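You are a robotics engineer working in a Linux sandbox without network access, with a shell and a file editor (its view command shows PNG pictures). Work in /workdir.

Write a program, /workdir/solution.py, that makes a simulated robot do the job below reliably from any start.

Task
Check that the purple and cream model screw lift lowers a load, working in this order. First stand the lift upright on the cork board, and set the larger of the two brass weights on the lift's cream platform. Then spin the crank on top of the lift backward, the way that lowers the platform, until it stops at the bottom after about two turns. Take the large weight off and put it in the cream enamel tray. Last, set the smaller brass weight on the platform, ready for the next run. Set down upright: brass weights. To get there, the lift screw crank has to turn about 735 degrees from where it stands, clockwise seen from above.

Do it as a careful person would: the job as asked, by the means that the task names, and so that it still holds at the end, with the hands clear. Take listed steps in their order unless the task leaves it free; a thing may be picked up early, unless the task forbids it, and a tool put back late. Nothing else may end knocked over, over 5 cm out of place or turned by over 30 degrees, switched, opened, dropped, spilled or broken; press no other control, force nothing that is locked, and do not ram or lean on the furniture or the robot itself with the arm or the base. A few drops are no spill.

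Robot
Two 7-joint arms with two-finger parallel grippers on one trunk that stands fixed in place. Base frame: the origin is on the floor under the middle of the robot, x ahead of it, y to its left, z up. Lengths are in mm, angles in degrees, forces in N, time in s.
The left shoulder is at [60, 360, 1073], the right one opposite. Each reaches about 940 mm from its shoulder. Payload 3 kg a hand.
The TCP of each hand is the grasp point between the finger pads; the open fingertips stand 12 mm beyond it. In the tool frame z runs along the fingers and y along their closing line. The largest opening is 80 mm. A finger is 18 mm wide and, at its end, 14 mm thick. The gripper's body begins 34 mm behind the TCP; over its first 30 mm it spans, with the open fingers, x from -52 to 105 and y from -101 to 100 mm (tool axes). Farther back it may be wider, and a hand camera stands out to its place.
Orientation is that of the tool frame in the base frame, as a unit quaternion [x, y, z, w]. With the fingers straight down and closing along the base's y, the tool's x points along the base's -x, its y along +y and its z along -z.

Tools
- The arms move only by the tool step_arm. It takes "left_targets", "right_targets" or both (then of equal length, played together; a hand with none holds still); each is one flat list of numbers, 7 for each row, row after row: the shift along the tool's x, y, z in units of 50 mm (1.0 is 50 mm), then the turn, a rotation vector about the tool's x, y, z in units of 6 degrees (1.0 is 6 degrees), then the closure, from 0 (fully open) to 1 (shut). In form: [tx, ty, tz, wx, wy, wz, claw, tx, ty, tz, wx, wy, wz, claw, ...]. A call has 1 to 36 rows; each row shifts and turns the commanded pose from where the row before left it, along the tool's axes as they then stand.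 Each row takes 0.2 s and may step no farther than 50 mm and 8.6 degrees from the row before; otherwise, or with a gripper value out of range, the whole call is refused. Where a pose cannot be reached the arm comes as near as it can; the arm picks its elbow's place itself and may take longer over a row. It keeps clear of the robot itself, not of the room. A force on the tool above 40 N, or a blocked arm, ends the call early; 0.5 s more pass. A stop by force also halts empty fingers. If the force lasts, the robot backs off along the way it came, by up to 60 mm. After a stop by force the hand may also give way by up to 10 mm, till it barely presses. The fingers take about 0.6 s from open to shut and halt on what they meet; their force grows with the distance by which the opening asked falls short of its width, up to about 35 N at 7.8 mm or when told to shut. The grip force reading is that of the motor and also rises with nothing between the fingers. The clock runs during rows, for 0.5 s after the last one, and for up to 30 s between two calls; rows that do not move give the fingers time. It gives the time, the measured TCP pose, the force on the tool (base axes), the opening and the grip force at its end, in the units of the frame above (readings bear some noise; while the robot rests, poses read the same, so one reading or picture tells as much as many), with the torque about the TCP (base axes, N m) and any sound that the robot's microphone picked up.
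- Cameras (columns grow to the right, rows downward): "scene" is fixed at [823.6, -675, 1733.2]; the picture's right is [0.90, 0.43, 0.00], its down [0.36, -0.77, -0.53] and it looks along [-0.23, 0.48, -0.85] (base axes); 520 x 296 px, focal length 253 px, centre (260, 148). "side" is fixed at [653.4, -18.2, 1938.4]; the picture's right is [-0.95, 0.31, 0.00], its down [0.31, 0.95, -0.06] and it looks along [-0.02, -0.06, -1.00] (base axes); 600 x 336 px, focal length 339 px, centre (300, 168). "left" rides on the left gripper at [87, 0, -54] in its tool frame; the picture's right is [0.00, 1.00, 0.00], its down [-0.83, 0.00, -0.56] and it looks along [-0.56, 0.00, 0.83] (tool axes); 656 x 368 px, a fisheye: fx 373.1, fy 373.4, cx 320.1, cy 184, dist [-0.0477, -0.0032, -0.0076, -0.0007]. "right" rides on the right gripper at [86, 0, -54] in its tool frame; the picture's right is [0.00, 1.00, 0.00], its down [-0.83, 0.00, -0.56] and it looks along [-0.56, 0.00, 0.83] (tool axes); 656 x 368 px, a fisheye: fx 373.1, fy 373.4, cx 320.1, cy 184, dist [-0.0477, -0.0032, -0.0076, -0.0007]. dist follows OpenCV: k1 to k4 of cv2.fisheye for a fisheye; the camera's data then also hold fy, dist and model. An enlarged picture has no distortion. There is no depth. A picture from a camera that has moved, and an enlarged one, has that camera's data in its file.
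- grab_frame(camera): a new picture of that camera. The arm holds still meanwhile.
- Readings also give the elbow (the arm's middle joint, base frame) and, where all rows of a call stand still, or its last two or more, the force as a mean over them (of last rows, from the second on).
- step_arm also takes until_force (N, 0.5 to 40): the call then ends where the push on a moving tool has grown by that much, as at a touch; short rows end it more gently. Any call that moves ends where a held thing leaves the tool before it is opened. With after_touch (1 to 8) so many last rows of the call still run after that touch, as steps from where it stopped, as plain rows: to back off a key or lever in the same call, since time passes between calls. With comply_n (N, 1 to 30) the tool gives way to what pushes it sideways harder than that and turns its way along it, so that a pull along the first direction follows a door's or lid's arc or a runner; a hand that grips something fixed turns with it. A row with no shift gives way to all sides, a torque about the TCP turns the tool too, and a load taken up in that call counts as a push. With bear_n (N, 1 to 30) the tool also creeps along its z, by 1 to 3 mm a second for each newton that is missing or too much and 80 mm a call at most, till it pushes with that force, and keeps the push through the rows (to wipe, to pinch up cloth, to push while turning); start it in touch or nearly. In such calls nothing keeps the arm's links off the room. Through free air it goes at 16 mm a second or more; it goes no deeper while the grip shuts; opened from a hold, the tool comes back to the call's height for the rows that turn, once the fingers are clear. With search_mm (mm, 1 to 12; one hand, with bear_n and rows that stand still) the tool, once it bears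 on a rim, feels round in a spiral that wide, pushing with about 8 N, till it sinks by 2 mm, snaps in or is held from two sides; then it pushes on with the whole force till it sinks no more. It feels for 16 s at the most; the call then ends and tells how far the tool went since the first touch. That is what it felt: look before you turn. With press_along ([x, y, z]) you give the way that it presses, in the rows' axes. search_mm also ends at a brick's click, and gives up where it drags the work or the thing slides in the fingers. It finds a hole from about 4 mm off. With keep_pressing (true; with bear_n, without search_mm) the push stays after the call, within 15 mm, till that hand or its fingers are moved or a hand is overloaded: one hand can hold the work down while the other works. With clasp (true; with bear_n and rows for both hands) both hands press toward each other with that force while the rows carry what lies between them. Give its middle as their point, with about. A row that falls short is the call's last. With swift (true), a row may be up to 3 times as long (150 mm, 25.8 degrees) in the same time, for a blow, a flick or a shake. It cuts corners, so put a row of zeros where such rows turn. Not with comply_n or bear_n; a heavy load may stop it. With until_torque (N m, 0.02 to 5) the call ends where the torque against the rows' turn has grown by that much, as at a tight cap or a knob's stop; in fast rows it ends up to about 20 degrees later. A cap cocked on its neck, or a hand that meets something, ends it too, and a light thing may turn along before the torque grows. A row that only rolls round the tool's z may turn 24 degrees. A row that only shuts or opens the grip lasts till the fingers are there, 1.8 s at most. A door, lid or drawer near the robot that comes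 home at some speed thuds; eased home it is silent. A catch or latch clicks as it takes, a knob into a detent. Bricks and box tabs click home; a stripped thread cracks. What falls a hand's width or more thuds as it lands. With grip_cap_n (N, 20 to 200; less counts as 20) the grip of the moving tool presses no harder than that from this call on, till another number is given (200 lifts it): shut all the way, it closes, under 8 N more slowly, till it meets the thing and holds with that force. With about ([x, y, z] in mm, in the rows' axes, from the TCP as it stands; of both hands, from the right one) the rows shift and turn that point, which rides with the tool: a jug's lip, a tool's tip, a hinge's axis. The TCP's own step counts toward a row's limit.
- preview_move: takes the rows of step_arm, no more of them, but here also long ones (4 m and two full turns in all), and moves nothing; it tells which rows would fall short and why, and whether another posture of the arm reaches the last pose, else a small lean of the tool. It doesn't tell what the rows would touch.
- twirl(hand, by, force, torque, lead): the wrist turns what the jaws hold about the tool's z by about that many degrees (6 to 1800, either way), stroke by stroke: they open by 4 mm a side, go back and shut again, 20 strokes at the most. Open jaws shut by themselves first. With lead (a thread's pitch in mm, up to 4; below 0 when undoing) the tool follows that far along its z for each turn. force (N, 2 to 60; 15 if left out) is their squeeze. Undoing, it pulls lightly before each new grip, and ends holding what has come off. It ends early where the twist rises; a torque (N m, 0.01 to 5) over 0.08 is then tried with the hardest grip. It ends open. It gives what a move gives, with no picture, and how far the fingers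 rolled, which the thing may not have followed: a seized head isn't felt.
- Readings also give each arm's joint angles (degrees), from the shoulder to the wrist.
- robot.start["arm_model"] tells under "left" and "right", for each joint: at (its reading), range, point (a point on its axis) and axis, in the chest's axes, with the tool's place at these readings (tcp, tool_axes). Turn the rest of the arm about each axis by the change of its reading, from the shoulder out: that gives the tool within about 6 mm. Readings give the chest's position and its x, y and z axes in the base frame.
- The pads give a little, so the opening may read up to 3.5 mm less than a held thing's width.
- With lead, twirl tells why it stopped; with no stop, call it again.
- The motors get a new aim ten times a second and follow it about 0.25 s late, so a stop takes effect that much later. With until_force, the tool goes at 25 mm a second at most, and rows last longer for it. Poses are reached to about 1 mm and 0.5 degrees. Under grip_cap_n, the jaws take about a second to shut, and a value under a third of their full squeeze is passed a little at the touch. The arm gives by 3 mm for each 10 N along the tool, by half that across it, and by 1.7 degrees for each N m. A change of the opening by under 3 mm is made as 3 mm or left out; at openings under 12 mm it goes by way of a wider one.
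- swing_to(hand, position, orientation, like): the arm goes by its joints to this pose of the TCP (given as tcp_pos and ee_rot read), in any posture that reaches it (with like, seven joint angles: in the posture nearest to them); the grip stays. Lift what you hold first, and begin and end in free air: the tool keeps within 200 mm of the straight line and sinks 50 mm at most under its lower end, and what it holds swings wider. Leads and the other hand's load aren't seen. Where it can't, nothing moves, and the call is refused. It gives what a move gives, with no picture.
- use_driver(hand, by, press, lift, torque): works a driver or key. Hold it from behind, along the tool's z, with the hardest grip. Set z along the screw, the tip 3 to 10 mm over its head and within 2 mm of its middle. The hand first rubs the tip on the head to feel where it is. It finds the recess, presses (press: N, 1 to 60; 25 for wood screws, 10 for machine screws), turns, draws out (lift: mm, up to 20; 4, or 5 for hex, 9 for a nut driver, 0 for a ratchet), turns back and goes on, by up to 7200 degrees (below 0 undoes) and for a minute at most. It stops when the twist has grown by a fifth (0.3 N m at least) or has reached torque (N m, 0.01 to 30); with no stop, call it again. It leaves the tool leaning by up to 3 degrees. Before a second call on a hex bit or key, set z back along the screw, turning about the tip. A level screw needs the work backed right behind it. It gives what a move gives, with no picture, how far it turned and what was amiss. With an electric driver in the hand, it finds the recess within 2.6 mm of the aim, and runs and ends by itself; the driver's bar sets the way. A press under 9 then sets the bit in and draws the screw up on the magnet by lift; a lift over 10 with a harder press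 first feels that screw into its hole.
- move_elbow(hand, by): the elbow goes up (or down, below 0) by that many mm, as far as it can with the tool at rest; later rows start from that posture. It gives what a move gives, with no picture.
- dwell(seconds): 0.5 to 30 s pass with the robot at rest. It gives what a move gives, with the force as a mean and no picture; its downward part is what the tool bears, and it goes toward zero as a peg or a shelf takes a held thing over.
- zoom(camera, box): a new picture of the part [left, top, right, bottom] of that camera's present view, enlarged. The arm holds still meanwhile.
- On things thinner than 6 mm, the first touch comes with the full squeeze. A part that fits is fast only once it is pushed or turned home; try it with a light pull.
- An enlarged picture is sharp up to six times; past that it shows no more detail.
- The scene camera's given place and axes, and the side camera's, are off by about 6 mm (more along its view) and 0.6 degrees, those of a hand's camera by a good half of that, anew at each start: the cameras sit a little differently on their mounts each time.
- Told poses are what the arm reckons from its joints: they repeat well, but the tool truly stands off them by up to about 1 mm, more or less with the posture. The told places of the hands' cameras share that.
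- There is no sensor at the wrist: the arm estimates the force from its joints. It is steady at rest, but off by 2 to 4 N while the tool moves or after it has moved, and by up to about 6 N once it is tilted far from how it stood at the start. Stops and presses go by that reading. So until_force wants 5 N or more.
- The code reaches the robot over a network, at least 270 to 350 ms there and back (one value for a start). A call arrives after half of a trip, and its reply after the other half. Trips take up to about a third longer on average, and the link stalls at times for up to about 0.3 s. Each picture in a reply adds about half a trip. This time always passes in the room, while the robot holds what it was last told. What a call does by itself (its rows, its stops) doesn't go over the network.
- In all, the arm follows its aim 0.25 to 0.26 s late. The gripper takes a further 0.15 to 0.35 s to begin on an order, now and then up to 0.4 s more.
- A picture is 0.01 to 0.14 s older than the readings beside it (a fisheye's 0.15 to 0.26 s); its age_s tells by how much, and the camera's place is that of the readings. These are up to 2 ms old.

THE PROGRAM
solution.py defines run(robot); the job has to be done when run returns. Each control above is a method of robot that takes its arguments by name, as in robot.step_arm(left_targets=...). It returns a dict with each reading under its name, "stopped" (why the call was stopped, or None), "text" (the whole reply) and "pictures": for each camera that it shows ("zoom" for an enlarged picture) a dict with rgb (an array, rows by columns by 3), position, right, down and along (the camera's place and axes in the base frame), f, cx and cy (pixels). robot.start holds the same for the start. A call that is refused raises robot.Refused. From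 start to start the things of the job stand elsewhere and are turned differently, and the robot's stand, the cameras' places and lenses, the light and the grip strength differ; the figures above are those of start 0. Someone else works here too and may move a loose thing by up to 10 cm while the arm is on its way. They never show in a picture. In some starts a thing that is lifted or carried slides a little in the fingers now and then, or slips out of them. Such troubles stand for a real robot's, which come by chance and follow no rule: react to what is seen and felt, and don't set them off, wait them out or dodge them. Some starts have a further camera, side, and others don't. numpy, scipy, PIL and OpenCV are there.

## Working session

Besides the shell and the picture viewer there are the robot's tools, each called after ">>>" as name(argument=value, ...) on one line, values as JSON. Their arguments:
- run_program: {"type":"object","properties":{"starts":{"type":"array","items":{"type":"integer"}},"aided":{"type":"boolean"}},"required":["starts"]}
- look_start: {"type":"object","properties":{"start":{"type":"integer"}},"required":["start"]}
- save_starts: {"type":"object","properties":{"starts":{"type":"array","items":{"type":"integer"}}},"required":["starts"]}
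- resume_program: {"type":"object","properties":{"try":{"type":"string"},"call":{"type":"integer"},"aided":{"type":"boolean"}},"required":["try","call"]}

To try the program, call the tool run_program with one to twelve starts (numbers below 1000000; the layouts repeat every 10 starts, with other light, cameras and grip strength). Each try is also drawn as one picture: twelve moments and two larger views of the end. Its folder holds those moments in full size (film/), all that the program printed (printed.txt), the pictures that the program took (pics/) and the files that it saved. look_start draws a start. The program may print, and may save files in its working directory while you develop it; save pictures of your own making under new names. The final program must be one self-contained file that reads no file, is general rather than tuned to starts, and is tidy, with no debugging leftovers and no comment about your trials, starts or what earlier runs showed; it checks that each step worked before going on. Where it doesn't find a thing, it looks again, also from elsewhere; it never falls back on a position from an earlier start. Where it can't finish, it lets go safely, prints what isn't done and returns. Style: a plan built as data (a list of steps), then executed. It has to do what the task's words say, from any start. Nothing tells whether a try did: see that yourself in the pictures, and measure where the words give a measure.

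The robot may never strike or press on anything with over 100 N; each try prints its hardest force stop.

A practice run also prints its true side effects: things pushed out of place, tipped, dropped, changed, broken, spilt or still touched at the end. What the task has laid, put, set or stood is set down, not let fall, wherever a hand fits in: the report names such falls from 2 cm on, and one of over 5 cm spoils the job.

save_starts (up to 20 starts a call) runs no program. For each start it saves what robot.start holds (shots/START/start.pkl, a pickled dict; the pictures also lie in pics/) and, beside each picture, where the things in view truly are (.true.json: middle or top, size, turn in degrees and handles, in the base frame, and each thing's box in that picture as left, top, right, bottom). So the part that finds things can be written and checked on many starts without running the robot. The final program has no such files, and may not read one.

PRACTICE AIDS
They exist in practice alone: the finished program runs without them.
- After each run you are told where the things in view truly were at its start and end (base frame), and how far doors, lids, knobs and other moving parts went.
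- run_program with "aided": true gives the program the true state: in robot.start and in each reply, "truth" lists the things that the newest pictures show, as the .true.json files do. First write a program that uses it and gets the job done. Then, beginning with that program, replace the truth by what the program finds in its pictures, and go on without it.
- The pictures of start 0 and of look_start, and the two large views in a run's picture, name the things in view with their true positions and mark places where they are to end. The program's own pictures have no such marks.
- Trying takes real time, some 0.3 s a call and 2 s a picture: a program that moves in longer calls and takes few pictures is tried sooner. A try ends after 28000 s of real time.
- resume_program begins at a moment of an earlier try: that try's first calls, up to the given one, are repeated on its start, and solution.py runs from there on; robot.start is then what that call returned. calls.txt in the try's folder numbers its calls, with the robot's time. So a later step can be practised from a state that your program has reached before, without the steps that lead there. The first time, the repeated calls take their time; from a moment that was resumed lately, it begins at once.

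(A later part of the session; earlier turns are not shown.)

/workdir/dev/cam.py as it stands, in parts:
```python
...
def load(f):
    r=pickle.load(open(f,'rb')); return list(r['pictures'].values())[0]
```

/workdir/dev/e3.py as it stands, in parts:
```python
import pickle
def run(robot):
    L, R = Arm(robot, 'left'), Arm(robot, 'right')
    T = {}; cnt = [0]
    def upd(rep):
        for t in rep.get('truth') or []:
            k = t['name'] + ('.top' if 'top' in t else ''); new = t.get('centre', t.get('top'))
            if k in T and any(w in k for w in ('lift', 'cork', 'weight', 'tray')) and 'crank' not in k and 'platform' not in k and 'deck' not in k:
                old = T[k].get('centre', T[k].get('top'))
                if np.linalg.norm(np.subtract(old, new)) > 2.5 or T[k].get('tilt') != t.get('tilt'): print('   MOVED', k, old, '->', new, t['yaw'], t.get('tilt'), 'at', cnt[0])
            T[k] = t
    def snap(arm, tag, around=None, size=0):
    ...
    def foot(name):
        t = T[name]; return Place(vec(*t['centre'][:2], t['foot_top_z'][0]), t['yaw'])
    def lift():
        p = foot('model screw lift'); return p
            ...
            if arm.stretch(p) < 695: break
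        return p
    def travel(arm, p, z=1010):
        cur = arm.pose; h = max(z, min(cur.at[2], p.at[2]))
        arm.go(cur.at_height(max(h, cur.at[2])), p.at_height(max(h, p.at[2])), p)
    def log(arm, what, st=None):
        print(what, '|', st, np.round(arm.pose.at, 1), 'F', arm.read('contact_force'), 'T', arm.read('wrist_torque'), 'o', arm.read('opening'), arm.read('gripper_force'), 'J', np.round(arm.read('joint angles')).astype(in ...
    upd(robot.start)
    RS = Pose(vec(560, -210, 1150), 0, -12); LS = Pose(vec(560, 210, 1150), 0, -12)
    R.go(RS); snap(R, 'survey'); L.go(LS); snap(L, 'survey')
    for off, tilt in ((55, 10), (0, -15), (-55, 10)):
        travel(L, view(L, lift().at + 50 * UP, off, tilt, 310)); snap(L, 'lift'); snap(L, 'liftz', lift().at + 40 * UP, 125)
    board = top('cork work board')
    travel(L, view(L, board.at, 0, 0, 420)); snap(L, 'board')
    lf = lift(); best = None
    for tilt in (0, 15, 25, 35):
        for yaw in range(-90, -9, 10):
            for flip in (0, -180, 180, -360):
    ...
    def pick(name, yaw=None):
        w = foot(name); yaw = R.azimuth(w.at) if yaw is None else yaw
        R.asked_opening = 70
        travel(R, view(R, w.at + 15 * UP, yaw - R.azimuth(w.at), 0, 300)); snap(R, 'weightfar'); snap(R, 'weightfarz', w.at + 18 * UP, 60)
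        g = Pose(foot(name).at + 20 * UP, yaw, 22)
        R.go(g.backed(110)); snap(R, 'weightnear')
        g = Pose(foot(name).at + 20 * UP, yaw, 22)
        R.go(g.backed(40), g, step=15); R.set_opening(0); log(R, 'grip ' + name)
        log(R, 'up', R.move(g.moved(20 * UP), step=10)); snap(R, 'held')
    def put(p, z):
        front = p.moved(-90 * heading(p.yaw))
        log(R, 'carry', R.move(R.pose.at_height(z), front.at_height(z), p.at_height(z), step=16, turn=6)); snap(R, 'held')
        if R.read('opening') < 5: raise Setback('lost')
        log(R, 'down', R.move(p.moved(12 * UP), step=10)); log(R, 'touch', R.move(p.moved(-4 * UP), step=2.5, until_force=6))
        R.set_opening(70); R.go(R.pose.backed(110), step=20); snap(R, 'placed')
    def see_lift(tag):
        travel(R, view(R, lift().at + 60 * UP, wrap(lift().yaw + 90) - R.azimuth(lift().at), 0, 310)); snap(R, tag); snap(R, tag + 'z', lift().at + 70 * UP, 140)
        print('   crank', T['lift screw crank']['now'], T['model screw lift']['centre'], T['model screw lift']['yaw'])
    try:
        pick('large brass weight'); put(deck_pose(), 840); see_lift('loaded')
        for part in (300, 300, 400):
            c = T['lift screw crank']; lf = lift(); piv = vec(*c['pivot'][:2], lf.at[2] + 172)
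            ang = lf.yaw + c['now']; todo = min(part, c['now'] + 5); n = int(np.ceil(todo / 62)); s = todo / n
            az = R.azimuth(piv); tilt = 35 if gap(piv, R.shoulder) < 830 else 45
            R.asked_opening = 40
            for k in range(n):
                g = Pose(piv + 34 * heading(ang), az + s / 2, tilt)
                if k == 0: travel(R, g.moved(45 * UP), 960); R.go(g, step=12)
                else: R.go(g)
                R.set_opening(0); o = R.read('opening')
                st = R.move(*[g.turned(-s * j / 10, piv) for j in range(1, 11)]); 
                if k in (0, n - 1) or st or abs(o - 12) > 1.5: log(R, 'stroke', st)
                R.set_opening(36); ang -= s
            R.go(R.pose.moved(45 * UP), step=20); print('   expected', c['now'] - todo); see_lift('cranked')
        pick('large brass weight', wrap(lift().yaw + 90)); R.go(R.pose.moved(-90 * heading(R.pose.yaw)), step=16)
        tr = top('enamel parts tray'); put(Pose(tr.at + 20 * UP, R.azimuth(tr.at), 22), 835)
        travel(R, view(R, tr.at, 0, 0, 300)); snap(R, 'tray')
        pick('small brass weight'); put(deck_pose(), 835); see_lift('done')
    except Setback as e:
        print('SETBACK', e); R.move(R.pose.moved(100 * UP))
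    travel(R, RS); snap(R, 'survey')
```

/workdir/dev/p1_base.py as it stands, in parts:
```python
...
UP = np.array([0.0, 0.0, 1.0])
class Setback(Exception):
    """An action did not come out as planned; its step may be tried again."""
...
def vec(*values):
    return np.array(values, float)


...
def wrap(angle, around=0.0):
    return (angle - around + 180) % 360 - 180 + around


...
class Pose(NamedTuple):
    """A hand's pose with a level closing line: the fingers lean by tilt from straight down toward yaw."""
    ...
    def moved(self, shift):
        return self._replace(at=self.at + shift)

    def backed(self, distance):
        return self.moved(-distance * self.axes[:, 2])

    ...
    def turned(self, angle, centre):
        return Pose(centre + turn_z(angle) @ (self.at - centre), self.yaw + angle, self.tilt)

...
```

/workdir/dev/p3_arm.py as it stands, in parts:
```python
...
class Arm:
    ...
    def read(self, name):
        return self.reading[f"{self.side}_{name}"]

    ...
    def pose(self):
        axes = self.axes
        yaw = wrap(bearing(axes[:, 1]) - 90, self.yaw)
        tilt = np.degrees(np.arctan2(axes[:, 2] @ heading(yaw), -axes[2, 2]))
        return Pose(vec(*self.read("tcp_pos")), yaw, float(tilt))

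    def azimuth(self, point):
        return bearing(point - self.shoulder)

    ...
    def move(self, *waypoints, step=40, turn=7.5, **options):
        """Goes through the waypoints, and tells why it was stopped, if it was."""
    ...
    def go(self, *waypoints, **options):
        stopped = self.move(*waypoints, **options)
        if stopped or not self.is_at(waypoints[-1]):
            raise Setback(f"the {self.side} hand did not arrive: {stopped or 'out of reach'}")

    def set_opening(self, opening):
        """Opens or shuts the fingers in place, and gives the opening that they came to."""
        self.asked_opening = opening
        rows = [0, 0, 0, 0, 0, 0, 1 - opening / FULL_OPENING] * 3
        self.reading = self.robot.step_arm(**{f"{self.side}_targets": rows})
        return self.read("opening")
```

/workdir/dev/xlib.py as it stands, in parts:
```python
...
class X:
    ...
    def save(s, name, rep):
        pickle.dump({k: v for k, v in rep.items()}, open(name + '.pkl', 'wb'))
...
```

```bash
cd /workdir; grep -v MOVED runs/004_start2/printed.txt | head -27 | cut -c1-200; cat > dev/sheet.py <<'EOF'
import sys,pickle,glob,cv2,numpy as np
from PIL import Image
out,cols,h=sys.argv[1],int(sys.argv[2]),int(sys.argv[3]); ims=[]
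for f in sys.argv[4:]:
    d=pickle.load(open(f,'rb')); im=d['pic']['rgb']; s=h/im.shape[0]
    im=cv2.resize(im,None,fx=s,fy=s,interpolation=cv2.INTER_AREA).copy(); cv2.putText(im,f.split('_start')[-1][:-4],(3,14),0,.45,(0,255,0)); ims.append(im)
w=max(i.shape[1] for i in ims); W=np.zeros((h*((len(ims)+cols-1)//cols),w*cols,3),np.uint8)
for k,i in enumerate(ims): W[h*(k//cols):h*(k//cols)+i.shape[0],w*(k%cols):w*(k%cols)+i.shape[1]]=i
Image.fromarray(W).save(out)
EOF
ls runs/004_start2/*.pkl | xargs -n1 basename | tr '\n' ' '; cd runs/004_start2; python3 ../../dev/sheet.py ../../tmp/a.png 3 300 s001* s002* s003* s009* s010* s012* s016* s021* s023* s024* s025* s026* s027* s029* s033*
```

```text
plan 7 Pose(at=array([695.22220623, 124.89120503, 891.        ]), yaw=-87.0, tilt=35) Pose(at=array([824.92116168, -51.45706006, 899.        ]), yaw=-30, tilt=35) 553.1013783707235 680.1407803218364
grip lift | None [695.6 124.6 891.4] F [-0.1, -0.1, 0.6] T [0.07, -0.04, 0.0] o 25.5 25.5 J [-18  39  37 106  21  34 -93] t 27.0
carry | None [825.7 -49.6 943.6] F [-0.9, -2.0, -5.3] T [0.46, 0.07, 0.11] o 25.5 26.5 J [32 55 -5 66 10 25 -8] t 31.9
down | None [825.1 -52.2 912.4] F [-0.6, -0.2, -4.5] T [0.24, -0.02, 0.11] o 25.5 25.9 J [32 58 -5 65 10 22 -8] t 34.5
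touch | stopped in row 7 (left hand): the force on the tool changed by as much as was asked; the commanded pose now lies on the row's line, as far along as the tool got [824.7 -51.6 899.6] F [-0.8, -1
grip large brass weight | None [ 791.  -277.4  779.6] F [-1.1, -0.1, 1.5] T [0.01, -0.15, 0.16] o 31.5 25.8 J [ 8 50 -1 96  3 12 -2] t 66.7
up | None [ 791.4 -277.2  799.6] F [-1.8, -1.2, -1.9] T [-0.02, -0.11, 0.08] o 31.5 26.3 J [ 8 48 -1 97  3 13 -2] t 68.1
carry | None [ 828.2 -110.3  840.1] F [-1.0, 1.5, -2.0] T [-0.09, -0.22, 0.08] o 31.5 25.9 J [  0  60  23  70  -5  38 -46] t 73.0
down | None [ 829.5 -110.8  839.2] F [-0.6, 0.5, -0.6] T [-0.23, -0.2, 0.01] o 31.5 26.1 J [  0  60  23  69  -5  38 -46] t 74.6
touch | stopped in row 7 (right hand): the force on the tool changed by as much as was asked; the commanded pose now lies on the row's line, as far along as the tool got [ 829.3 -110.3  825.3] F [-0.8
   crank 734.6 [835.0, -99.0, 839.0] -30.0
stroke | None [ 863.6 -100.7  941.8] F [-2.7, -2.1, 4.1] T [0.54, -0.25, 0.34] o 11.5 25.6 J [ 48  58 -40  78  11  15  35] t 93.6
stroke | None [878.3 -43.  942.5] F [-2.9, -3.4, 5.9] T [0.29, -0.22, 0.42] o 11.5 25.6 J [ 46  65 -38  63   7  24  42] t 130.8
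   expected 434.6
   crank 428.8 [832.0, -96.0, 839.0] -33.0
stroke | None [883.1 -78.5 941.6] F [0.2, -0.1, 5.2] T [0.14, 0.03, 0.13] o 11.5 25.7 J [ 50  68 -48  66  28  22  28] t 148.0
stroke | None [849.  -30.1 939.8] F [-2.7, -1.5, -1.7] T [0.25, -0.29, 0.35] o 11.5 25.8 J [ 58  68 -52  71  30  23  31] t 186.2
   expected 128.8
   crank 131.1 [833.0, -95.0, 839.0] -35.0
stroke | None [875.8 -36.7 940.4] F [-1.6, -1.6, 1.1] T [0.07, -0.24, 0.29] o 11.5 26.0 J [ 53  71 -51  63  41  23  15] t 202.9
stroke | None [880.1 -86.5 940.1] F [-2.0, -2.9, 2.1] T [0.16, -0.05, 0.34] o 11.5 26.0 J [ 52  68 -49  69  45  19   7] t 220.8
   expected -5.0
   crank 0.0 [832.0, -90.0, 839.0] -45.0
grip large brass weight | None [823.1 -99.  809.3] F [-0.2, 0.1, 1.0] T [0.12, -0.08, 0.04] o 31.5 25.8 J [ 35  62 -24  70  49  38 -55] t 237.6
up | None [822.7 -99.6 828.3] F [-0.5, -0.7, -1.8] T [0.08, -0.12, 0.07] o 31.5 25.5 J [ 35  60 -25  71  48  39 -55] t 238.8
carry | None [ 716.7 -441.8  834. ] F [-0.8, -1.5, -1.7] T [0.05, -0.26, 0.14] o 31.5 25.9 J [ 31  43 -36 111  64  20 -45] t 247.4
down | None [ 717.3 -442.2  795. ] F [-1.9, -0.8, -0.6] T [0.03, -0.15, 0.08] o 31.5 26.0 J [ 28  47 -32 108  70  19 -49] t 249.6
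s001_survey.pkl s002_survey.pkl s003_lift.pkl s004_liftz.pkl s005_lift.pkl s006_liftz.pkl s007_lift.pkl s008_liftz.pkl s009_board.pkl s010_lifthover.pkl s011_watch.pkl s012_liftheld.pkl s013_watch.pkl s014_watch.pkl s015_lift.pkl s016_liftz.pkl s017_lift.pkl s018_liftz.pkl s019_lift.pkl s020_liftz.pkl s021_weightfar.pkl s022_weightfarz.pkl s023_weightnear.pkl s024_held.pkl s025_held.pkl s026_placed.pkl s027_loaded.pkl s028_loadedz.pkl s029_cranked.pkl s030_crankedz.pkl s031_cranked.pkl s032_crankedz.pkl s033_cranked.pkl s034_crankedz.pkl s035_weightfar.pkl s036_weightfarz.pkl s037_weightnear.pkl s038_held.pkl s039_held.pkl s040_placed.pkl s041_tray.pkl s042_weightfar.pkl s043_weightfarz.pkl s044_weightnear.pkl s045_survey.pkl 
```

View /workdir/tmp/a.png

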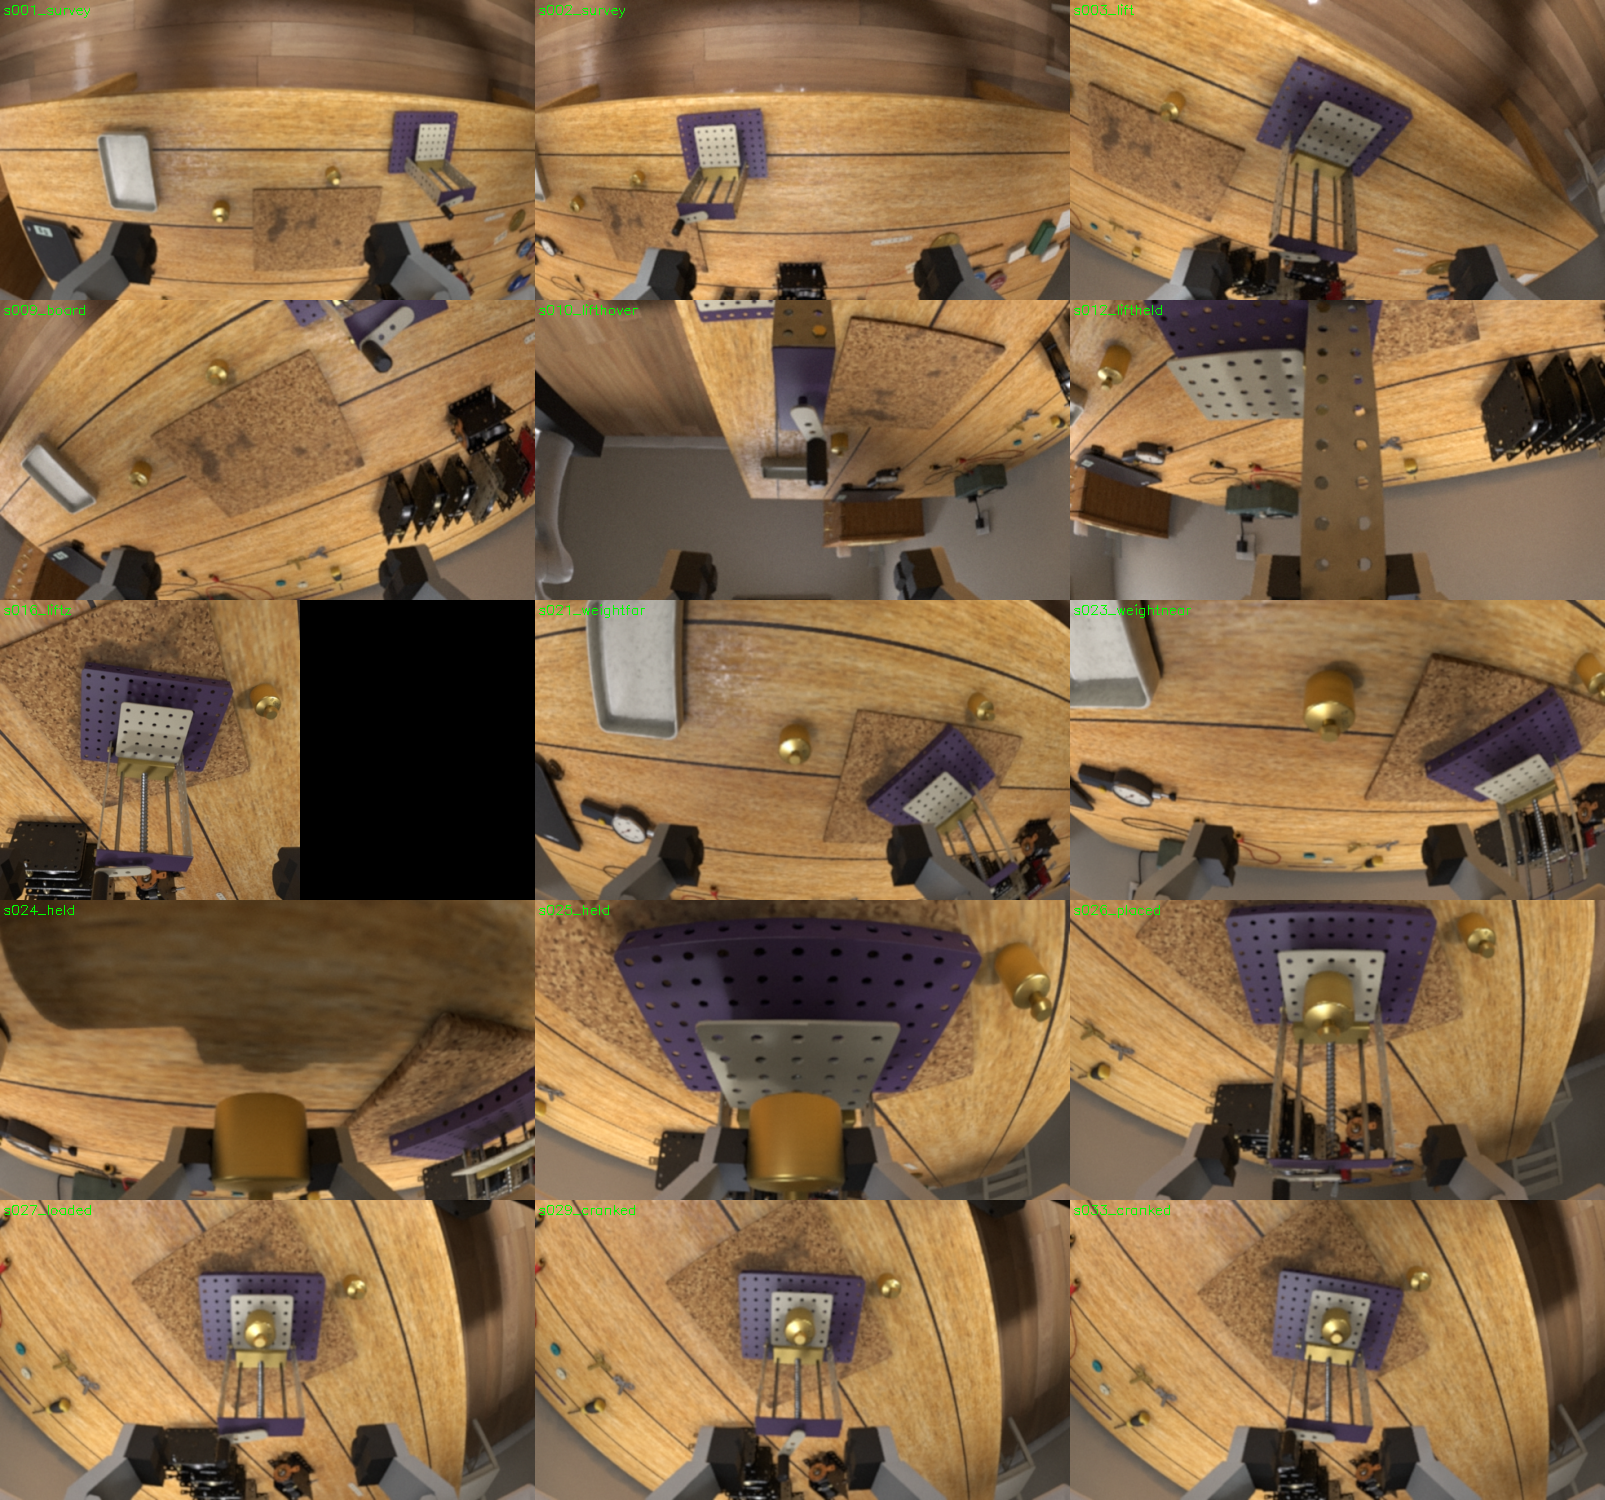

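```bash
cd /workdir; python3 - <<'EOF'
s=open('dev/e3.py').read()
s=s.replace("import pickle\n","import pickle\ndef print(*a):\n    open('log.txt','a').write(' '.join(str(x) for x in a)+'\\n')\n")
s=s.replace("RS = Pose(vec(560, -210, 1150), 0, -12); LS = Pose(vec(560, 210, 1150), 0, -12)","RS = Pose(vec(545, -200, 1170), 0, -5); LS = Pose(vec(545, 200, 1170), 0, -5)")
s=s.replace("R.go(RS); snap(R, 'survey');","R.go(RS); snap(R, 'survey'); [snap(R, 'surveyz', foot(n + ' brass weight').at + 18 * UP, 55) for n in ('large', 'small') if n + ' brass weight' in T];")
s=s.replace("R.set_opening(70); R.go(R.pose.backed(110)","R.set_opening(R.read('opening') + 14); R.go(R.pose.backed(110)")
s=s.replace("R.asked_opening = 70","R.asked_opening = 62")
s=s.replace("lift().at + 60 * UP, wrap(lift().yaw + 90) - R.azimuth(lift().at), 0, 310","lift().at + 95 * UP, wrap(lift().yaw + 90) - R.azimuth(lift().at), -10, 290")
s=s.replace("lift().at + 70 * UP, 140)","lift().at + 85 * UP, 130)")
s=s.replace("for part in (300, 300, 400):","for part in (350, 350, 400):").replace("c['now'] + 5","c['now'] + 3")
s=s.replace("st = R.move(*[g.turned(","g = R.pose; st = R.move(*[g.turned(")
s=s.replace("    def travel(arm, p, z=1010):\n        cur = arm.pose;","    def travel(arm, p, z=1010):\n        cur = arm.pose; p = p._replace(yaw=p.yaw);")
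s=s.replace("    try:\n        pick('large","    try:\n        if 'large brass weight' not in T or 'small brass weight' not in T: upd(robot.grab_frame(camera='scene'))\n        pick('large")
s=s.replace("    if R.read('opening') < 5: raise Setback('lost')","    if R.read('opening') < 5: raise Setback('lost')")
s=s.replace("R.move(R.pose.moved(100 * UP))","R.set_opening(50); R.move(R.pose.moved(100 * UP)); upd(robot.grab_frame(camera='scene'))")
open('dev/e3.py','w').write(s)
EOF
cat dev/p1_base.py dev/p3_arm.py dev/e3.py > solution.py; python3 -c "import solution"
```

```text
(no output)
```

>>> run_program(starts=[1,3,4,5,6,7,8,9,10], aided=true)

```text
start 1: the program ran to its end; ended at 305 s after 166 calls; force stops 0; side effects: none; picture: runs/005_start1/film.png
truly, at the start (base frame, mm): model screw lift middle [661.0, 183.0, 831.0], turned 31.0 degrees; cork work board top [796.0, -77.0, 768.0], turned 3.0 degrees; large brass weight middle [602.0, -414.0, 780.0], turned 102.0 degrees; lift deck top [667.0, 174.0, 798.0], turned 31.0 degrees; lift screw crank middle [651.0, 225.0, 878.0], turned to 734.8 degrees (shut 0.0, open 2160.0); enamel parts tray top [863.0, -316.0, 763.0], turned -77.0 degrees; small brass weight middle [717.0, -253.0, 778.0], turned 30.0 degrees; lift platform middle [654.0, 194.0, 797.0], slid to 16.3 (shut 0.0, open 49.0); cork work board middle [796.0, -77.0, 764.0], turned 4.0 degrees; enamel parts tray middle [863.0, -316.0, 772.0], turned -75.0 degrees
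truly, at the end (base frame, mm): model screw lift middle [782.0, -65.0, 839.0], turned -43.0 degrees; cork work board top [796.0, -77.0, 768.0], turned 3.0 degrees; large brass weight middle [863.0, -316.0, 784.0], turned 110.0 degrees; lift deck top [774.0, -73.0, 789.0], turned -43.0 degrees; lift screw crank middle [817.0, -47.0, 886.0], turned to 0.0 degrees (shut 0.0, open 2160.0); enamel parts tray top [863.0, -316.0, 763.0], turned -77.0 degrees; small brass weight middle [772.0, -74.0, 807.0], turned 68.0 degrees
truly, parts that move: lift screw crank turns from 0 (shut) to 2160 (open) degrees: 734.8 at the start, -0 to 734.9 on the way, 0 at the end; lift platform slides from 0 (shut) to 49 (open) mm: 16.3 at the start, -0 to 16.3 on the way, -0 at the end; electric motor reversing lever turns from 0 (shut) to 28 (open) degrees: 0 at the start, 0 to 0 on the way, 0 at the end; electric motor shaft turns from 0 (shut) to 360 (open) degrees: 0 at the start, 0 to 0 on the way, 0 at the end; outer terminal nut turns from 0 (shut) to 360 (open) degrees: -0 at the start, -0 to -0 on the way, -0 at the end; outer terminal nut neck slides from 0 (shut) to 1 (open) mm: 0 at the start, 0 to 0 on the way, 0 at the end; inner terminal nut turns from 0 (shut) to 360 (open) degrees: 0 at the start, 0 to 0 on the way, 0 at the end; inner terminal nut neck slides from 0 (shut) to 1 (open) mm: 0 at the start, 0 to 0 on the way, 0 at the end

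start 3: the program ran to its end; ended at 304 s after 166 calls; force stops 0; side effects: none; picture: runs/005_start3/film.png
truly, at the start (base frame, mm): model screw lift middle [676.0, 264.0, 831.0], turned 125.0 degrees; cork work board top [689.0, -26.0, 768.0], turned -175.0 degrees; large brass weight middle [638.0, -477.0, 780.0], turned -139.0 degrees; lift deck top [685.0, 270.0, 798.0], turned 125.0 degrees; lift screw crank middle [635.0, 251.0, 878.0], turned to 734.8 degrees (shut 0.0, open 2160.0); enamel parts tray top [766.0, -295.0, 763.0], turned -140.0 degrees; small brass weight middle [497.0, -158.0, 778.0], turned -141.0 degrees; lift platform middle [665.0, 256.0, 797.0], slid to 16.3 (shut 0.0, open 49.0); enamel parts tray middle [766.0, -295.0, 772.0], turned -138.0 degrees; cork work board middle [689.0, -26.0, 764.0], turned -174.0 degrees; electric motor shaft middle [834.0, 293.0, 792.0], turned to 0.0 degrees (shut 0.0, open 360.0); electric motor reversing lever middle [842.0, 221.0, 799.0], turned to 0.0 degrees (shut 0.0, open 28.0); electric motor middle [847.0, 265.0, 792.0], turned -90.0 degrees; nickel motor reversing lever middle [949.0, 270.0, 856.0], turned to -0.0 degrees (shut 0.0, open 24.0); medium perforated strip middle [765.0, 450.0, 761.0], turned -86.0 degrees; nickel motor brake lever middle [927.0, 279.0, 808.0], turned to -0.0 degrees (shut 0.0, open 20.0)
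truly, at the end (base frame, mm): model screw lift middle [663.0, -7.0, 839.0], turned -57.0 degrees; cork work board top [689.0, -26.0, 768.0], turned -174.0 degrees; large brass weight middle [766.0, -295.0, 784.0], turned -121.0 degrees; lift deck top [653.0, -13.0, 789.0], turned -57.0 degrees; lift screw crank middle [701.0, 2.0, 886.0], turned to -0.0 degrees (shut 0.0, open 2160.0); enamel parts tray top [766.0, -295.0, 763.0], turned -140.0 degrees; small brass weight middle [650.0, -14.0, 807.0], turned -133.0 degrees; lift platform middle [673.0, 0.0, 789.0], slid to -0.0 (shut 0.0, open 49.0)
truly, parts that move: lift screw crank turns from 0 (shut) to 2160 (open) degrees: 734.8 at the start, -0 to 735.2 on the way, -0 at the end; lift platform slides from 0 (shut) to 49 (open) mm: 16.3 at the start, -0 to 16.3 on the way, -0 at the end; electric motor shaft turns from 0 (shut) to 360 (open) degrees: 0 at the start, 0 to 0 on the way, 0 at the end; electric motor reversing lever turns from 0 (shut) to 28 (open) degrees: 0 at the start, 0 to 0 on the way, 0 at the end; nickel motor reversing lever turns from 0 (shut) to 24 (open) degrees: -0 at the start, -0 to -0 on the way, -0 at the end; nickel motor brake lever turns from 0 (shut) to 20 (open) degrees: -0 at the start, -0 to -0 on the way, -0 at the end; outer terminal nut turns from 0 (shut) to 360 (open) degrees: -0 at the start, -0 to -0 on the way, -0 at the end; outer terminal nut neck slides from 0 (shut) to 1 (open) mm: 0 at the start, 0 to 0 on the way, 0 at the end

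start 4: the program ran to its end; ended at 290 s after 166 calls; force stops 0; side effects: none; picture: runs/005_start4/film.png
truly, at the start (base frame, mm): model screw lift middle [762.0, 252.0, 831.0], turned -19.0 degrees; cork work board top [808.0, 2.0, 768.0], turned -85.0 degrees; large brass weight middle [554.0, -161.0, 780.0], turned 54.0 degrees; lift deck top [758.0, 241.0, 798.0], turned -19.0 degrees; lift screw crank middle [788.0, 286.0, 878.0], turned to 734.8 degrees (shut 0.0, open 2160.0); enamel parts tray top [630.0, -424.0, 763.0], turned 126.0 degrees; small brass weight middle [614.0, 37.0, 778.0], turned 155.0 degrees; lift platform middle [766.0, 264.0, 797.0], slid to 16.3 (shut 0.0, open 49.0)
truly, at the end (base frame, mm): model screw lift middle [789.0, 4.0, 839.0], turned -56.0 degrees; cork work board top [808.0, 2.0, 768.0], turned -85.0 degrees; large brass weight middle [629.0, -424.0, 784.0], turned 26.0 degrees; lift deck top [780.0, -2.0, 789.0], turned -56.0 degrees; lift screw crank middle [827.0, 14.0, 886.0], turned to 0.0 degrees (shut 0.0, open 2160.0); enamel parts tray top [630.0, -424.0, 763.0], turned 126.0 degrees; small brass weight middle [778.0, -3.0, 807.0], turned 153.0 degrees
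truly, parts that move: lift screw crank turns from 0 (shut) to 2160 (open) degrees: 734.8 at the start, -0 to 734.8 on the way, 0 at the end; lift platform slides from 0 (shut) to 49 (open) mm: 16.3 at the start, -0 to 16.3 on the way, -0 at the end; electric motor reversing lever turns from 0 (shut) to 28 (open) degrees: 0 at the start, 0 to 0 on the way, 0 at the end; nickel motor reversing lever turns from 0 (shut) to 24 (open) degrees: -0 at the start, -0 to -0 on the way, -0 at the end; nickel motor brake lever turns from 0 (shut) to 20 (open) degrees: -0 at the start, -0 to -0 on the way, -0 at the end; crackle black clockwork motor drive shaft turns from 0 (shut) to 360 (open) degrees: 0 at the start, 0 to 0 on the way, 0 at the end; electric motor shaft turns from 0 (shut) to 360 (open) degrees: 0 at the start, 0 to 0 on the way, 0 at the end; outer terminal nut turns from 0 (shut) to 360 (open) degrees: -0 at the start, -0 to -0 on the way, -0 at the end

start 5: the program crashed; ended at 27 s after 21 calls; force stops 0; side effects: lift is still touched; picture: runs/005_start5/film.png
truly, at the start (base frame, mm): model screw lift middle [678.0, 186.0, 831.0], turned -145.0 degrees; cork work board top [799.0, -39.0, 768.0], turned -174.0 degrees; large brass weight middle [613.0, -132.0, 780.0], turned 143.0 degrees; lift deck top [672.0, 195.0, 798.0], turned -145.0 degrees; lift screw crank middle [690.0, 145.0, 878.0], turned to 734.8 degrees (shut 0.0, open 2160.0); enamel parts tray top [657.0, -418.0, 763.0], turned 113.0 degrees; small brass weight middle [556.0, -33.0, 778.0], turned -83.0 degrees; lift platform middle [685.0, 175.0, 797.0], slid to 16.3 (shut 0.0, open 49.0); enamel parts tray middle [657.0, -418.0, 772.0], turned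 115.0 degrees; electric motor reversing lever middle [842.0, 271.0, 799.0], turned to 0.0 degrees (shut 0.0, open 28.0); electric motor shaft middle [834.0, 343.0, 792.0], turned to 0.0 degrees (shut 0.0, open 360.0); electric motor middle [847.0, 315.0, 792.0], turned -90.0 degrees
truly, at the end (base frame, mm): model screw lift middle [658.0, 244.0, 831.0], turned -145.0 degrees; cork work board top [799.0, -39.0, 768.0], turned -174.0 degrees; large brass weight middle [613.0, -132.0, 780.0], turned 143.0 degrees; lift deck top [651.0, 253.0, 798.0], turned -145.0 degrees; lift screw crank middle [670.0, 203.0, 878.0], turned to 734.8 degrees (shut 0.0, open 2160.0); enamel parts tray top [657.0, -418.0, 763.0], turned 113.0 degrees; small brass weight middle [556.0, -33.0, 778.0], turned -83.0 degrees; lift platform middle [665.0, 233.0, 797.0], slid to 16.3 (shut 0.0, open 49.0); electric motor reversing lever middle [842.0, 271.0, 799.0], turned to 0.0 degrees (shut 0.0, open 28.0); outer terminal nut middle [837.0, 268.0, 774.0], turned to -0.0 degrees (shut 0.0, open 360.0); outer terminal nut neck middle [837.0, 272.0, 774.0], slid to 0.0 (shut 0.0, open 1.0); inner terminal nut middle [855.0, 268.0, 774.0], turned to 0.0 degrees (shut 0.0, open 360.0); electric motor middle [847.0, 315.0, 792.0], turned -90.0 degrees; electric motor shaft middle [834.0, 343.0, 792.0], turned to 0.0 degrees (shut 0.0, open 360.0); smooth black clockwork motor middle [946.0, 141.0, 798.0], turned -25.0 degrees; crackle black clockwork motor middle [954.0, 196.0, 798.0], turned -25.0 degrees
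truly, parts that move: lift screw crank turns from 0 (shut) to 2160 (open) degrees: 734.8 at the start, 734.8 to 734.8 on the way, 734.8 at the end; lift platform slides from 0 (shut) to 49 (open) mm: 16.3 at the start, 16.3 to 16.3 on the way, 16.3 at the end; electric motor reversing lever turns from 0 (shut) to 28 (open) degrees: 0 at the start, 0 to 0 on the way, 0 at the end; electric motor shaft turns from 0 (shut) to 360 (open) degrees: 0 at the start, 0 to 0 on the way, 0 at the end; smooth black clockwork motor drive shaft turns from 0 (shut) to 360 (open) degrees: 0 at the start, 0 to 0 on the way, 0 at the end; crackle black clockwork motor drive shaft turns from 0 (shut) to 360 (open) degrees: 0 at the start, 0 to 0 on the way, 0 at the end; outer terminal nut turns from 0 (shut) to 360 (open) degrees: -0 at the start, -0 to -0 on the way, -0 at the end; outer terminal nut neck slides from 0 (shut) to 1 (open) mm: 0 at the start, 0 to 0 on the way, 0 at the end
Traceback (most recent call last):
  File "solution.py", line 273, in run
    L.go(a.moved(30 * UP), a, step=15); L.set_opening(0); log(L, 'grip lift')
    ~~~~^^^^^^^^^^^^^^^^^^^^^^^^^^^^^^
  File "solution.py", line 207, in go
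    raise Setback(f"the {self.side} hand did not arrive: {stopped or 'out of reach'}")
<run_path>.Setback: the left hand did not arrive: out of reach

start 6: the program ran to its end; ended at 284 s after 166 calls; force stops 0; side effects: none; picture: runs/005_start6/film.png
truly, at the start (base frame, mm): model screw lift middle [574.0, 268.0, 831.0], turned -59.0 degrees; cork work board top [760.0, -13.0, 768.0], turned -84.0 degrees; large brass weight middle [612.0, -297.0, 780.0], turned 75.0 degrees; lift deck top [565.0, 262.0, 798.0], turned -59.0 degrees; lift screw crank middle [616.0, 277.0, 878.0], turned to 734.8 degrees (shut 0.0, open 2160.0); enamel parts tray top [636.0, -398.0, 763.0], turned -173.0 degrees; small brass weight middle [604.0, -129.0, 778.0], turned 64.0 degrees; lift platform middle [585.0, 275.0, 797.0], slid to 16.3 (shut 0.0, open 49.0); enamel parts tray middle [636.0, -398.0, 772.0], turned -171.0 degrees; cork work board middle [760.0, -13.0, 764.0], turned -83.0 degrees
truly, at the end (base frame, mm): model screw lift middle [742.0, -7.0, 839.0], turned -62.0 degrees; cork work board top [760.0, -13.0, 768.0], turned -84.0 degrees; large brass weight middle [636.0, -397.0, 784.0], turned 64.0 degrees; lift deck top [732.0, -12.0, 789.0], turned -62.0 degrees; lift screw crank middle [781.0, -1.0, 886.0], turned to 0.0 degrees (shut 0.0, open 2160.0); enamel parts tray top [636.0, -398.0, 763.0], turned -173.0 degrees; small brass weight middle [730.0, -13.0, 807.0], turned 69.0 degrees
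truly, parts that move: lift screw crank turns from 0 (shut) to 2160 (open) degrees: 734.8 at the start, -0 to 735.1 on the way, 0 at the end; lift platform slides from 0 (shut) to 49 (open) mm: 16.3 at the start, -0 to 16.3 on the way, -0 at the end; electric motor reversing lever turns from 0 (shut) to 28 (open) degrees: 0 at the start, 0 to 0 on the way, 0 at the end; electric motor shaft turns from 0 (shut) to 360 (open) degrees: 0 at the start, 0 to 0 on the way, 0 at the end; nickel motor reversing lever turns from 0 (shut) to 24 (open) degrees: -0 at the start, -0 to -0 on the way, -0 at the end; nickel motor brake lever turns from 0 (shut) to 20 (open) degrees: -0 at the start, -0 to -0 on the way, -0 at the end; smooth black clockwork motor drive shaft turns from 0 (shut) to 360 (open) degrees: 0 at the start, 0 to 0 on the way, 0 at the end; crackle black clockwork motor drive shaft turns from 0 (shut) to 360 (open) degrees: 0 at the start, 0 to 0 on the way, 0 at the end

start 7: the program ran to its end; ended at 92 s after 60 calls; force stops 0; side effects: none; picture: runs/005_start7/film.png
truly, at the start (base frame, mm): model screw lift middle [653.0, 229.0, 831.0], turned -65.0 degrees; cork work board top [736.0, -59.0, 768.0], turned 86.0 degrees; large brass weight middle [777.0, -244.0, 780.0], turned -37.0 degrees; lift deck top [643.0, 224.0, 798.0], turned -65.0 degrees; lift screw crank middle [695.0, 234.0, 878.0], turned to 734.8 degrees (shut 0.0, open 2160.0); enamel parts tray top [667.0, -409.0, 763.0], turned -50.0 degrees; small brass weight middle [560.0, -42.0, 778.0], turned -88.0 degrees; lift platform middle [665.0, 234.0, 797.0], slid to 16.3 (shut 0.0, open 49.0); cork work board middle [736.0, -59.0, 764.0], turned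 87.0 degrees; enamel parts tray middle [667.0, -409.0, 772.0], turned -48.0 degrees
truly, at the end (base frame, mm): model screw lift middle [716.0, -50.0, 839.0], turned -52.0 degrees; cork work board top [736.0, -59.0, 768.0], turned 86.0 degrees; large brass weight middle [705.0, -59.0, 826.0], turned -8.0 degrees; lift deck top [707.0, -57.0, 806.0], turned -52.0 degrees; lift screw crank middle [756.0, -35.0, 886.0], turned to 735.6 degrees (shut 0.0, open 2160.0); enamel parts tray top [667.0, -409.0, 763.0], turned -50.0 degrees; small brass weight middle [560.0, -42.0, 778.0], turned -88.0 degrees; lift platform middle [726.0, -42.0, 805.0], slid to 16.3 (shut 0.0, open 49.0)
truly, parts that move: lift screw crank turns from 0 (shut) to 2160 (open) degrees: 734.8 at the start, 734.7 to 735.7 on the way, 735.6 at the end; lift platform slides from 0 (shut) to 49 (open) mm: 16.3 at the start, 16.3 to 16.3 on the way, 16.3 at the end; electric motor reversing lever turns from 0 (shut) to 28 (open) degrees: 0 at the start, 0 to 0 on the way, 0 at the end; electric motor shaft turns from 0 (shut) to 360 (open) degrees: 0 at the start, 0 to 0 on the way, 0 at the end; outer terminal nut turns from 0 (shut) to 360 (open) degrees: -0 at the start, -0 to -0 on the way, -0 at the end; outer terminal nut neck slides from 0 (shut) to 1 (open) mm: 0 at the start, 0 to 0 on the way, 0 at the end; inner terminal nut turns from 0 (shut) to 360 (open) degrees: 0 at the start, 0 to 0 on the way, 0 at the end; inner terminal nut neck slides from 0 (shut) to 1 (open) mm: 0 at the start, 0 to 0 on the way, 0 at the end

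start 8: the program ran to its end; ended at 90 s after 56 calls; force stops 0; side effects: none; picture: runs/005_start8/film.png
truly, at the start (base frame, mm): model screw lift middle [669.0, 314.0, 831.0], turned -79.0 degrees; cork work board top [796.0, -114.0, 768.0], turned 100.0 degrees; large brass weight middle [710.0, -418.0, 780.0], turned 98.0 degrees; lift deck top [658.0, 312.0, 798.0], turned -79.0 degrees; lift screw crank middle [711.0, 309.0, 878.0], turned to 734.8 degrees (shut 0.0, open 2160.0); enamel parts tray top [851.0, -323.0, 763.0], turned -174.0 degrees; small brass weight middle [674.0, -282.0, 778.0], turned -68.0 degrees; lift platform middle [682.0, 316.0, 797.0], slid to 16.3 (shut 0.0, open 49.0); cork work board middle [796.0, -114.0, 764.0], turned 101.0 degrees; enamel parts tray middle [851.0, -323.0, 772.0], turned -172.0 degrees
truly, at the end (base frame, mm): model screw lift middle [782.0, -113.0, 839.0], turned -50.0 degrees; cork work board top [796.0, -114.0, 768.0], turned 100.0 degrees; large brass weight middle [687.0, -507.0, 780.0], turned 98.0 degrees; lift deck top [774.0, -120.0, 806.0], turned -50.0 degrees; lift screw crank middle [822.0, -97.0, 886.0], turned to 734.6 degrees (shut 0.0, open 2160.0); enamel parts tray top [851.0, -323.0, 763.0], turned -174.0 degrees; small brass weight middle [674.0, -282.0, 778.0], turned -68.0 degrees; lift platform middle [792.0, -105.0, 805.0], slid to 16.3 (shut 0.0, open 49.0)
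truly, parts that move: lift screw crank turns from 0 (shut) to 2160 (open) degrees: 734.8 at the start, 734.6 to 734.8 on the way, 734.6 at the end; lift platform slides from 0 (shut) to 49 (open) mm: 16.3 at the start, 16.3 to 16.3 on the way, 16.3 at the end; electric motor reversing lever turns from 0 (shut) to 28 (open) degrees: 0 at the start, 0 to 0 on the way, 0 at the end; nickel motor brake lever turns from 0 (shut) to 20 (open) degrees: -0 at the start, -0 to -0 on the way, -0 at the end; nickel motor reversing lever turns from 0 (shut) to 24 (open) degrees: -0 at the start, -0 to -0 on the way, -0 at the end; brown motor brake lever turns from 0 (shut) to 20 (open) degrees: -0 at the start, -0 to -0 on the way, -0 at the end; electric motor shaft turns from 0 (shut) to 360 (open) degrees: 0 at the start, 0 to 0 on the way, 0 at the end; outer terminal nut turns from 0 (shut) to 360 (open) degrees: -0 at the start, -0 to -0 on the way, -0 at the end

start 9: the program ran to its end; ended at 104 s after 65 calls; force stops 0; side effects: weight tipped; picture: runs/005_start9/film.png
truly, at the start (base frame, mm): model screw lift middle [644.0, 172.0, 831.0], turned 28.0 degrees; cork work board top [847.0, -45.0, 768.0], turned 11.0 degrees; large brass weight middle [608.0, -285.0, 780.0], turned -22.0 degrees; lift deck top [649.0, 162.0, 798.0], turned 28.0 degrees; lift screw crank middle [637.0, 214.0, 878.0], turned to 734.8 degrees (shut 0.0, open 2160.0); enamel parts tray top [728.0, -329.0, 763.0], turned 70.0 degrees; small brass weight middle [637.0, 17.0, 778.0], turned -72.0 degrees; lift platform middle [638.0, 183.0, 797.0], slid to 16.3 (shut 0.0, open 49.0); enamel parts tray middle [728.0, -329.0, 772.0], turned 72.0 degrees
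truly, at the end (base frame, mm): model screw lift middle [868.0, -14.0, 839.0], turned -51.0 degrees; cork work board top [847.0, -45.0, 768.0], turned 11.0 degrees; large brass weight middle [795.0, -74.0, 784.0], turned -52.0 degrees; lift deck top [859.0, -21.0, 806.0], turned -51.0 degrees; lift screw crank middle [908.0, 1.0, 886.0], turned to 735.0 degrees (shut 0.0, open 2160.0); enamel parts tray top [728.0, -329.0, 763.0], turned 70.0 degrees; small brass weight middle [637.0, 17.0, 778.0], turned -72.0 degrees
truly, parts that move: lift screw crank turns from 0 (shut) to 2160 (open) degrees: 734.8 at the start, 734.8 to 735.3 on the way, 735 at the end; lift platform slides from 0 (shut) to 49 (open) mm: 16.3 at the start, 16.3 to 16.3 on the way, 16.3 at the end; electric motor reversing lever turns from 0 (shut) to 28 (open) degrees: 0 at the start, 0 to 0 on the way, 0 at the end; outer terminal nut turns from 0 (shut) to 360 (open) degrees: -0 at the start, -0 to -0 on the way, -0 at the end; outer terminal nut neck slides from 0 (shut) to 1 (open) mm: 0 at the start, 0 to 0 on the way, 0 at the end; electric motor shaft turns from 0 (shut) to 360 (open) degrees: 0 at the start, 0 to 0 on the way, 0 at the end; inner terminal nut turns from 0 (shut) to 360 (open) degrees: 0 at the start, 0 to 0 on the way, 0 at the end; inner terminal nut neck slides from 0 (shut) to 1 (open) mm: 0 at the start, 0 to 0 on the way, 0 at the end

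start 10: the program ran to its end; ended at 87 s after 56 calls; force stops 0; side effects: none; picture: runs/005_start10/film.png
truly, at the start (base frame, mm): model screw lift middle [710.0, 232.0, 831.0], turned -76.0 degrees; cork work board top [672.0, -121.0, 768.0], turned 75.0 degrees; large brass weight middle [619.0, -361.0, 780.0], turned 64.0 degrees; lift deck top [699.0, 229.0, 798.0], turned -76.0 degrees; lift screw crank middle [753.0, 229.0, 878.0], turned to 734.8 degrees (shut 0.0, open 2160.0); enamel parts tray top [808.0, -458.0, 763.0], turned -84.0 degrees; small brass weight middle [716.0, 86.0, 778.0], turned -66.0 degrees; cork work board middle [672.0, -121.0, 764.0], turned 76.0 degrees; lift platform middle [723.0, 235.0, 797.0], slid to 16.3 (shut 0.0, open 49.0)
truly, at the end (base frame, mm): model screw lift middle [658.0, -120.0, 839.0], turned -60.0 degrees; cork work board top [672.0, -121.0, 768.0], turned 75.0 degrees; large brass weight middle [693.0, -414.0, 780.0], turned 61.0 degrees; lift deck top [649.0, -126.0, 806.0], turned -60.0 degrees; lift screw crank middle [700.0, -112.0, 886.0], turned to 735.1 degrees (shut 0.0, open 2160.0); enamel parts tray top [808.0, -458.0, 763.0], turned -84.0 degrees; small brass weight middle [716.0, 86.0, 778.0], turned -66.0 degrees; lift platform middle [669.0, -114.0, 805.0], slid to 16.3 (shut 0.0, open 49.0); cork work board middle [672.0, -121.0, 764.0], turned 76.0 degrees
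truly, parts that move: lift screw crank turns from 0 (shut) to 2160 (open) degrees: 734.8 at the start, 734.8 to 735.1 on the way, 735.1 at the end; lift platform slides from 0 (shut) to 49 (open) mm: 16.3 at the start, 16.3 to 16.3 on the way, 16.3 at the end; electric motor reversing lever turns from 0 (shut) to 28 (open) degrees: 0 at the start, 0 to 0 on the way, 0 at the end; outer terminal nut turns from 0 (shut) to 360 (open) degrees: -0 at the start, -0 to -0 on the way, -0 at the end; outer terminal nut neck slides from 0 (shut) to 1 (open) mm: 0 at the start, 0 to 0 on the way, 0 at the end; electric motor shaft turns from 0 (shut) to 360 (open) degrees: 0 at the start, 0 to 0 on the way, 0 at the end; inner terminal nut turns from 0 (shut) to 360 (open) degrees: 0 at the start, 0 to 0 on the way, 0 at the end; inner terminal nut neck slides from 0 (shut) to 1 (open) mm: 0 at the start, 0 to 0 on the way, 0 at the end
```

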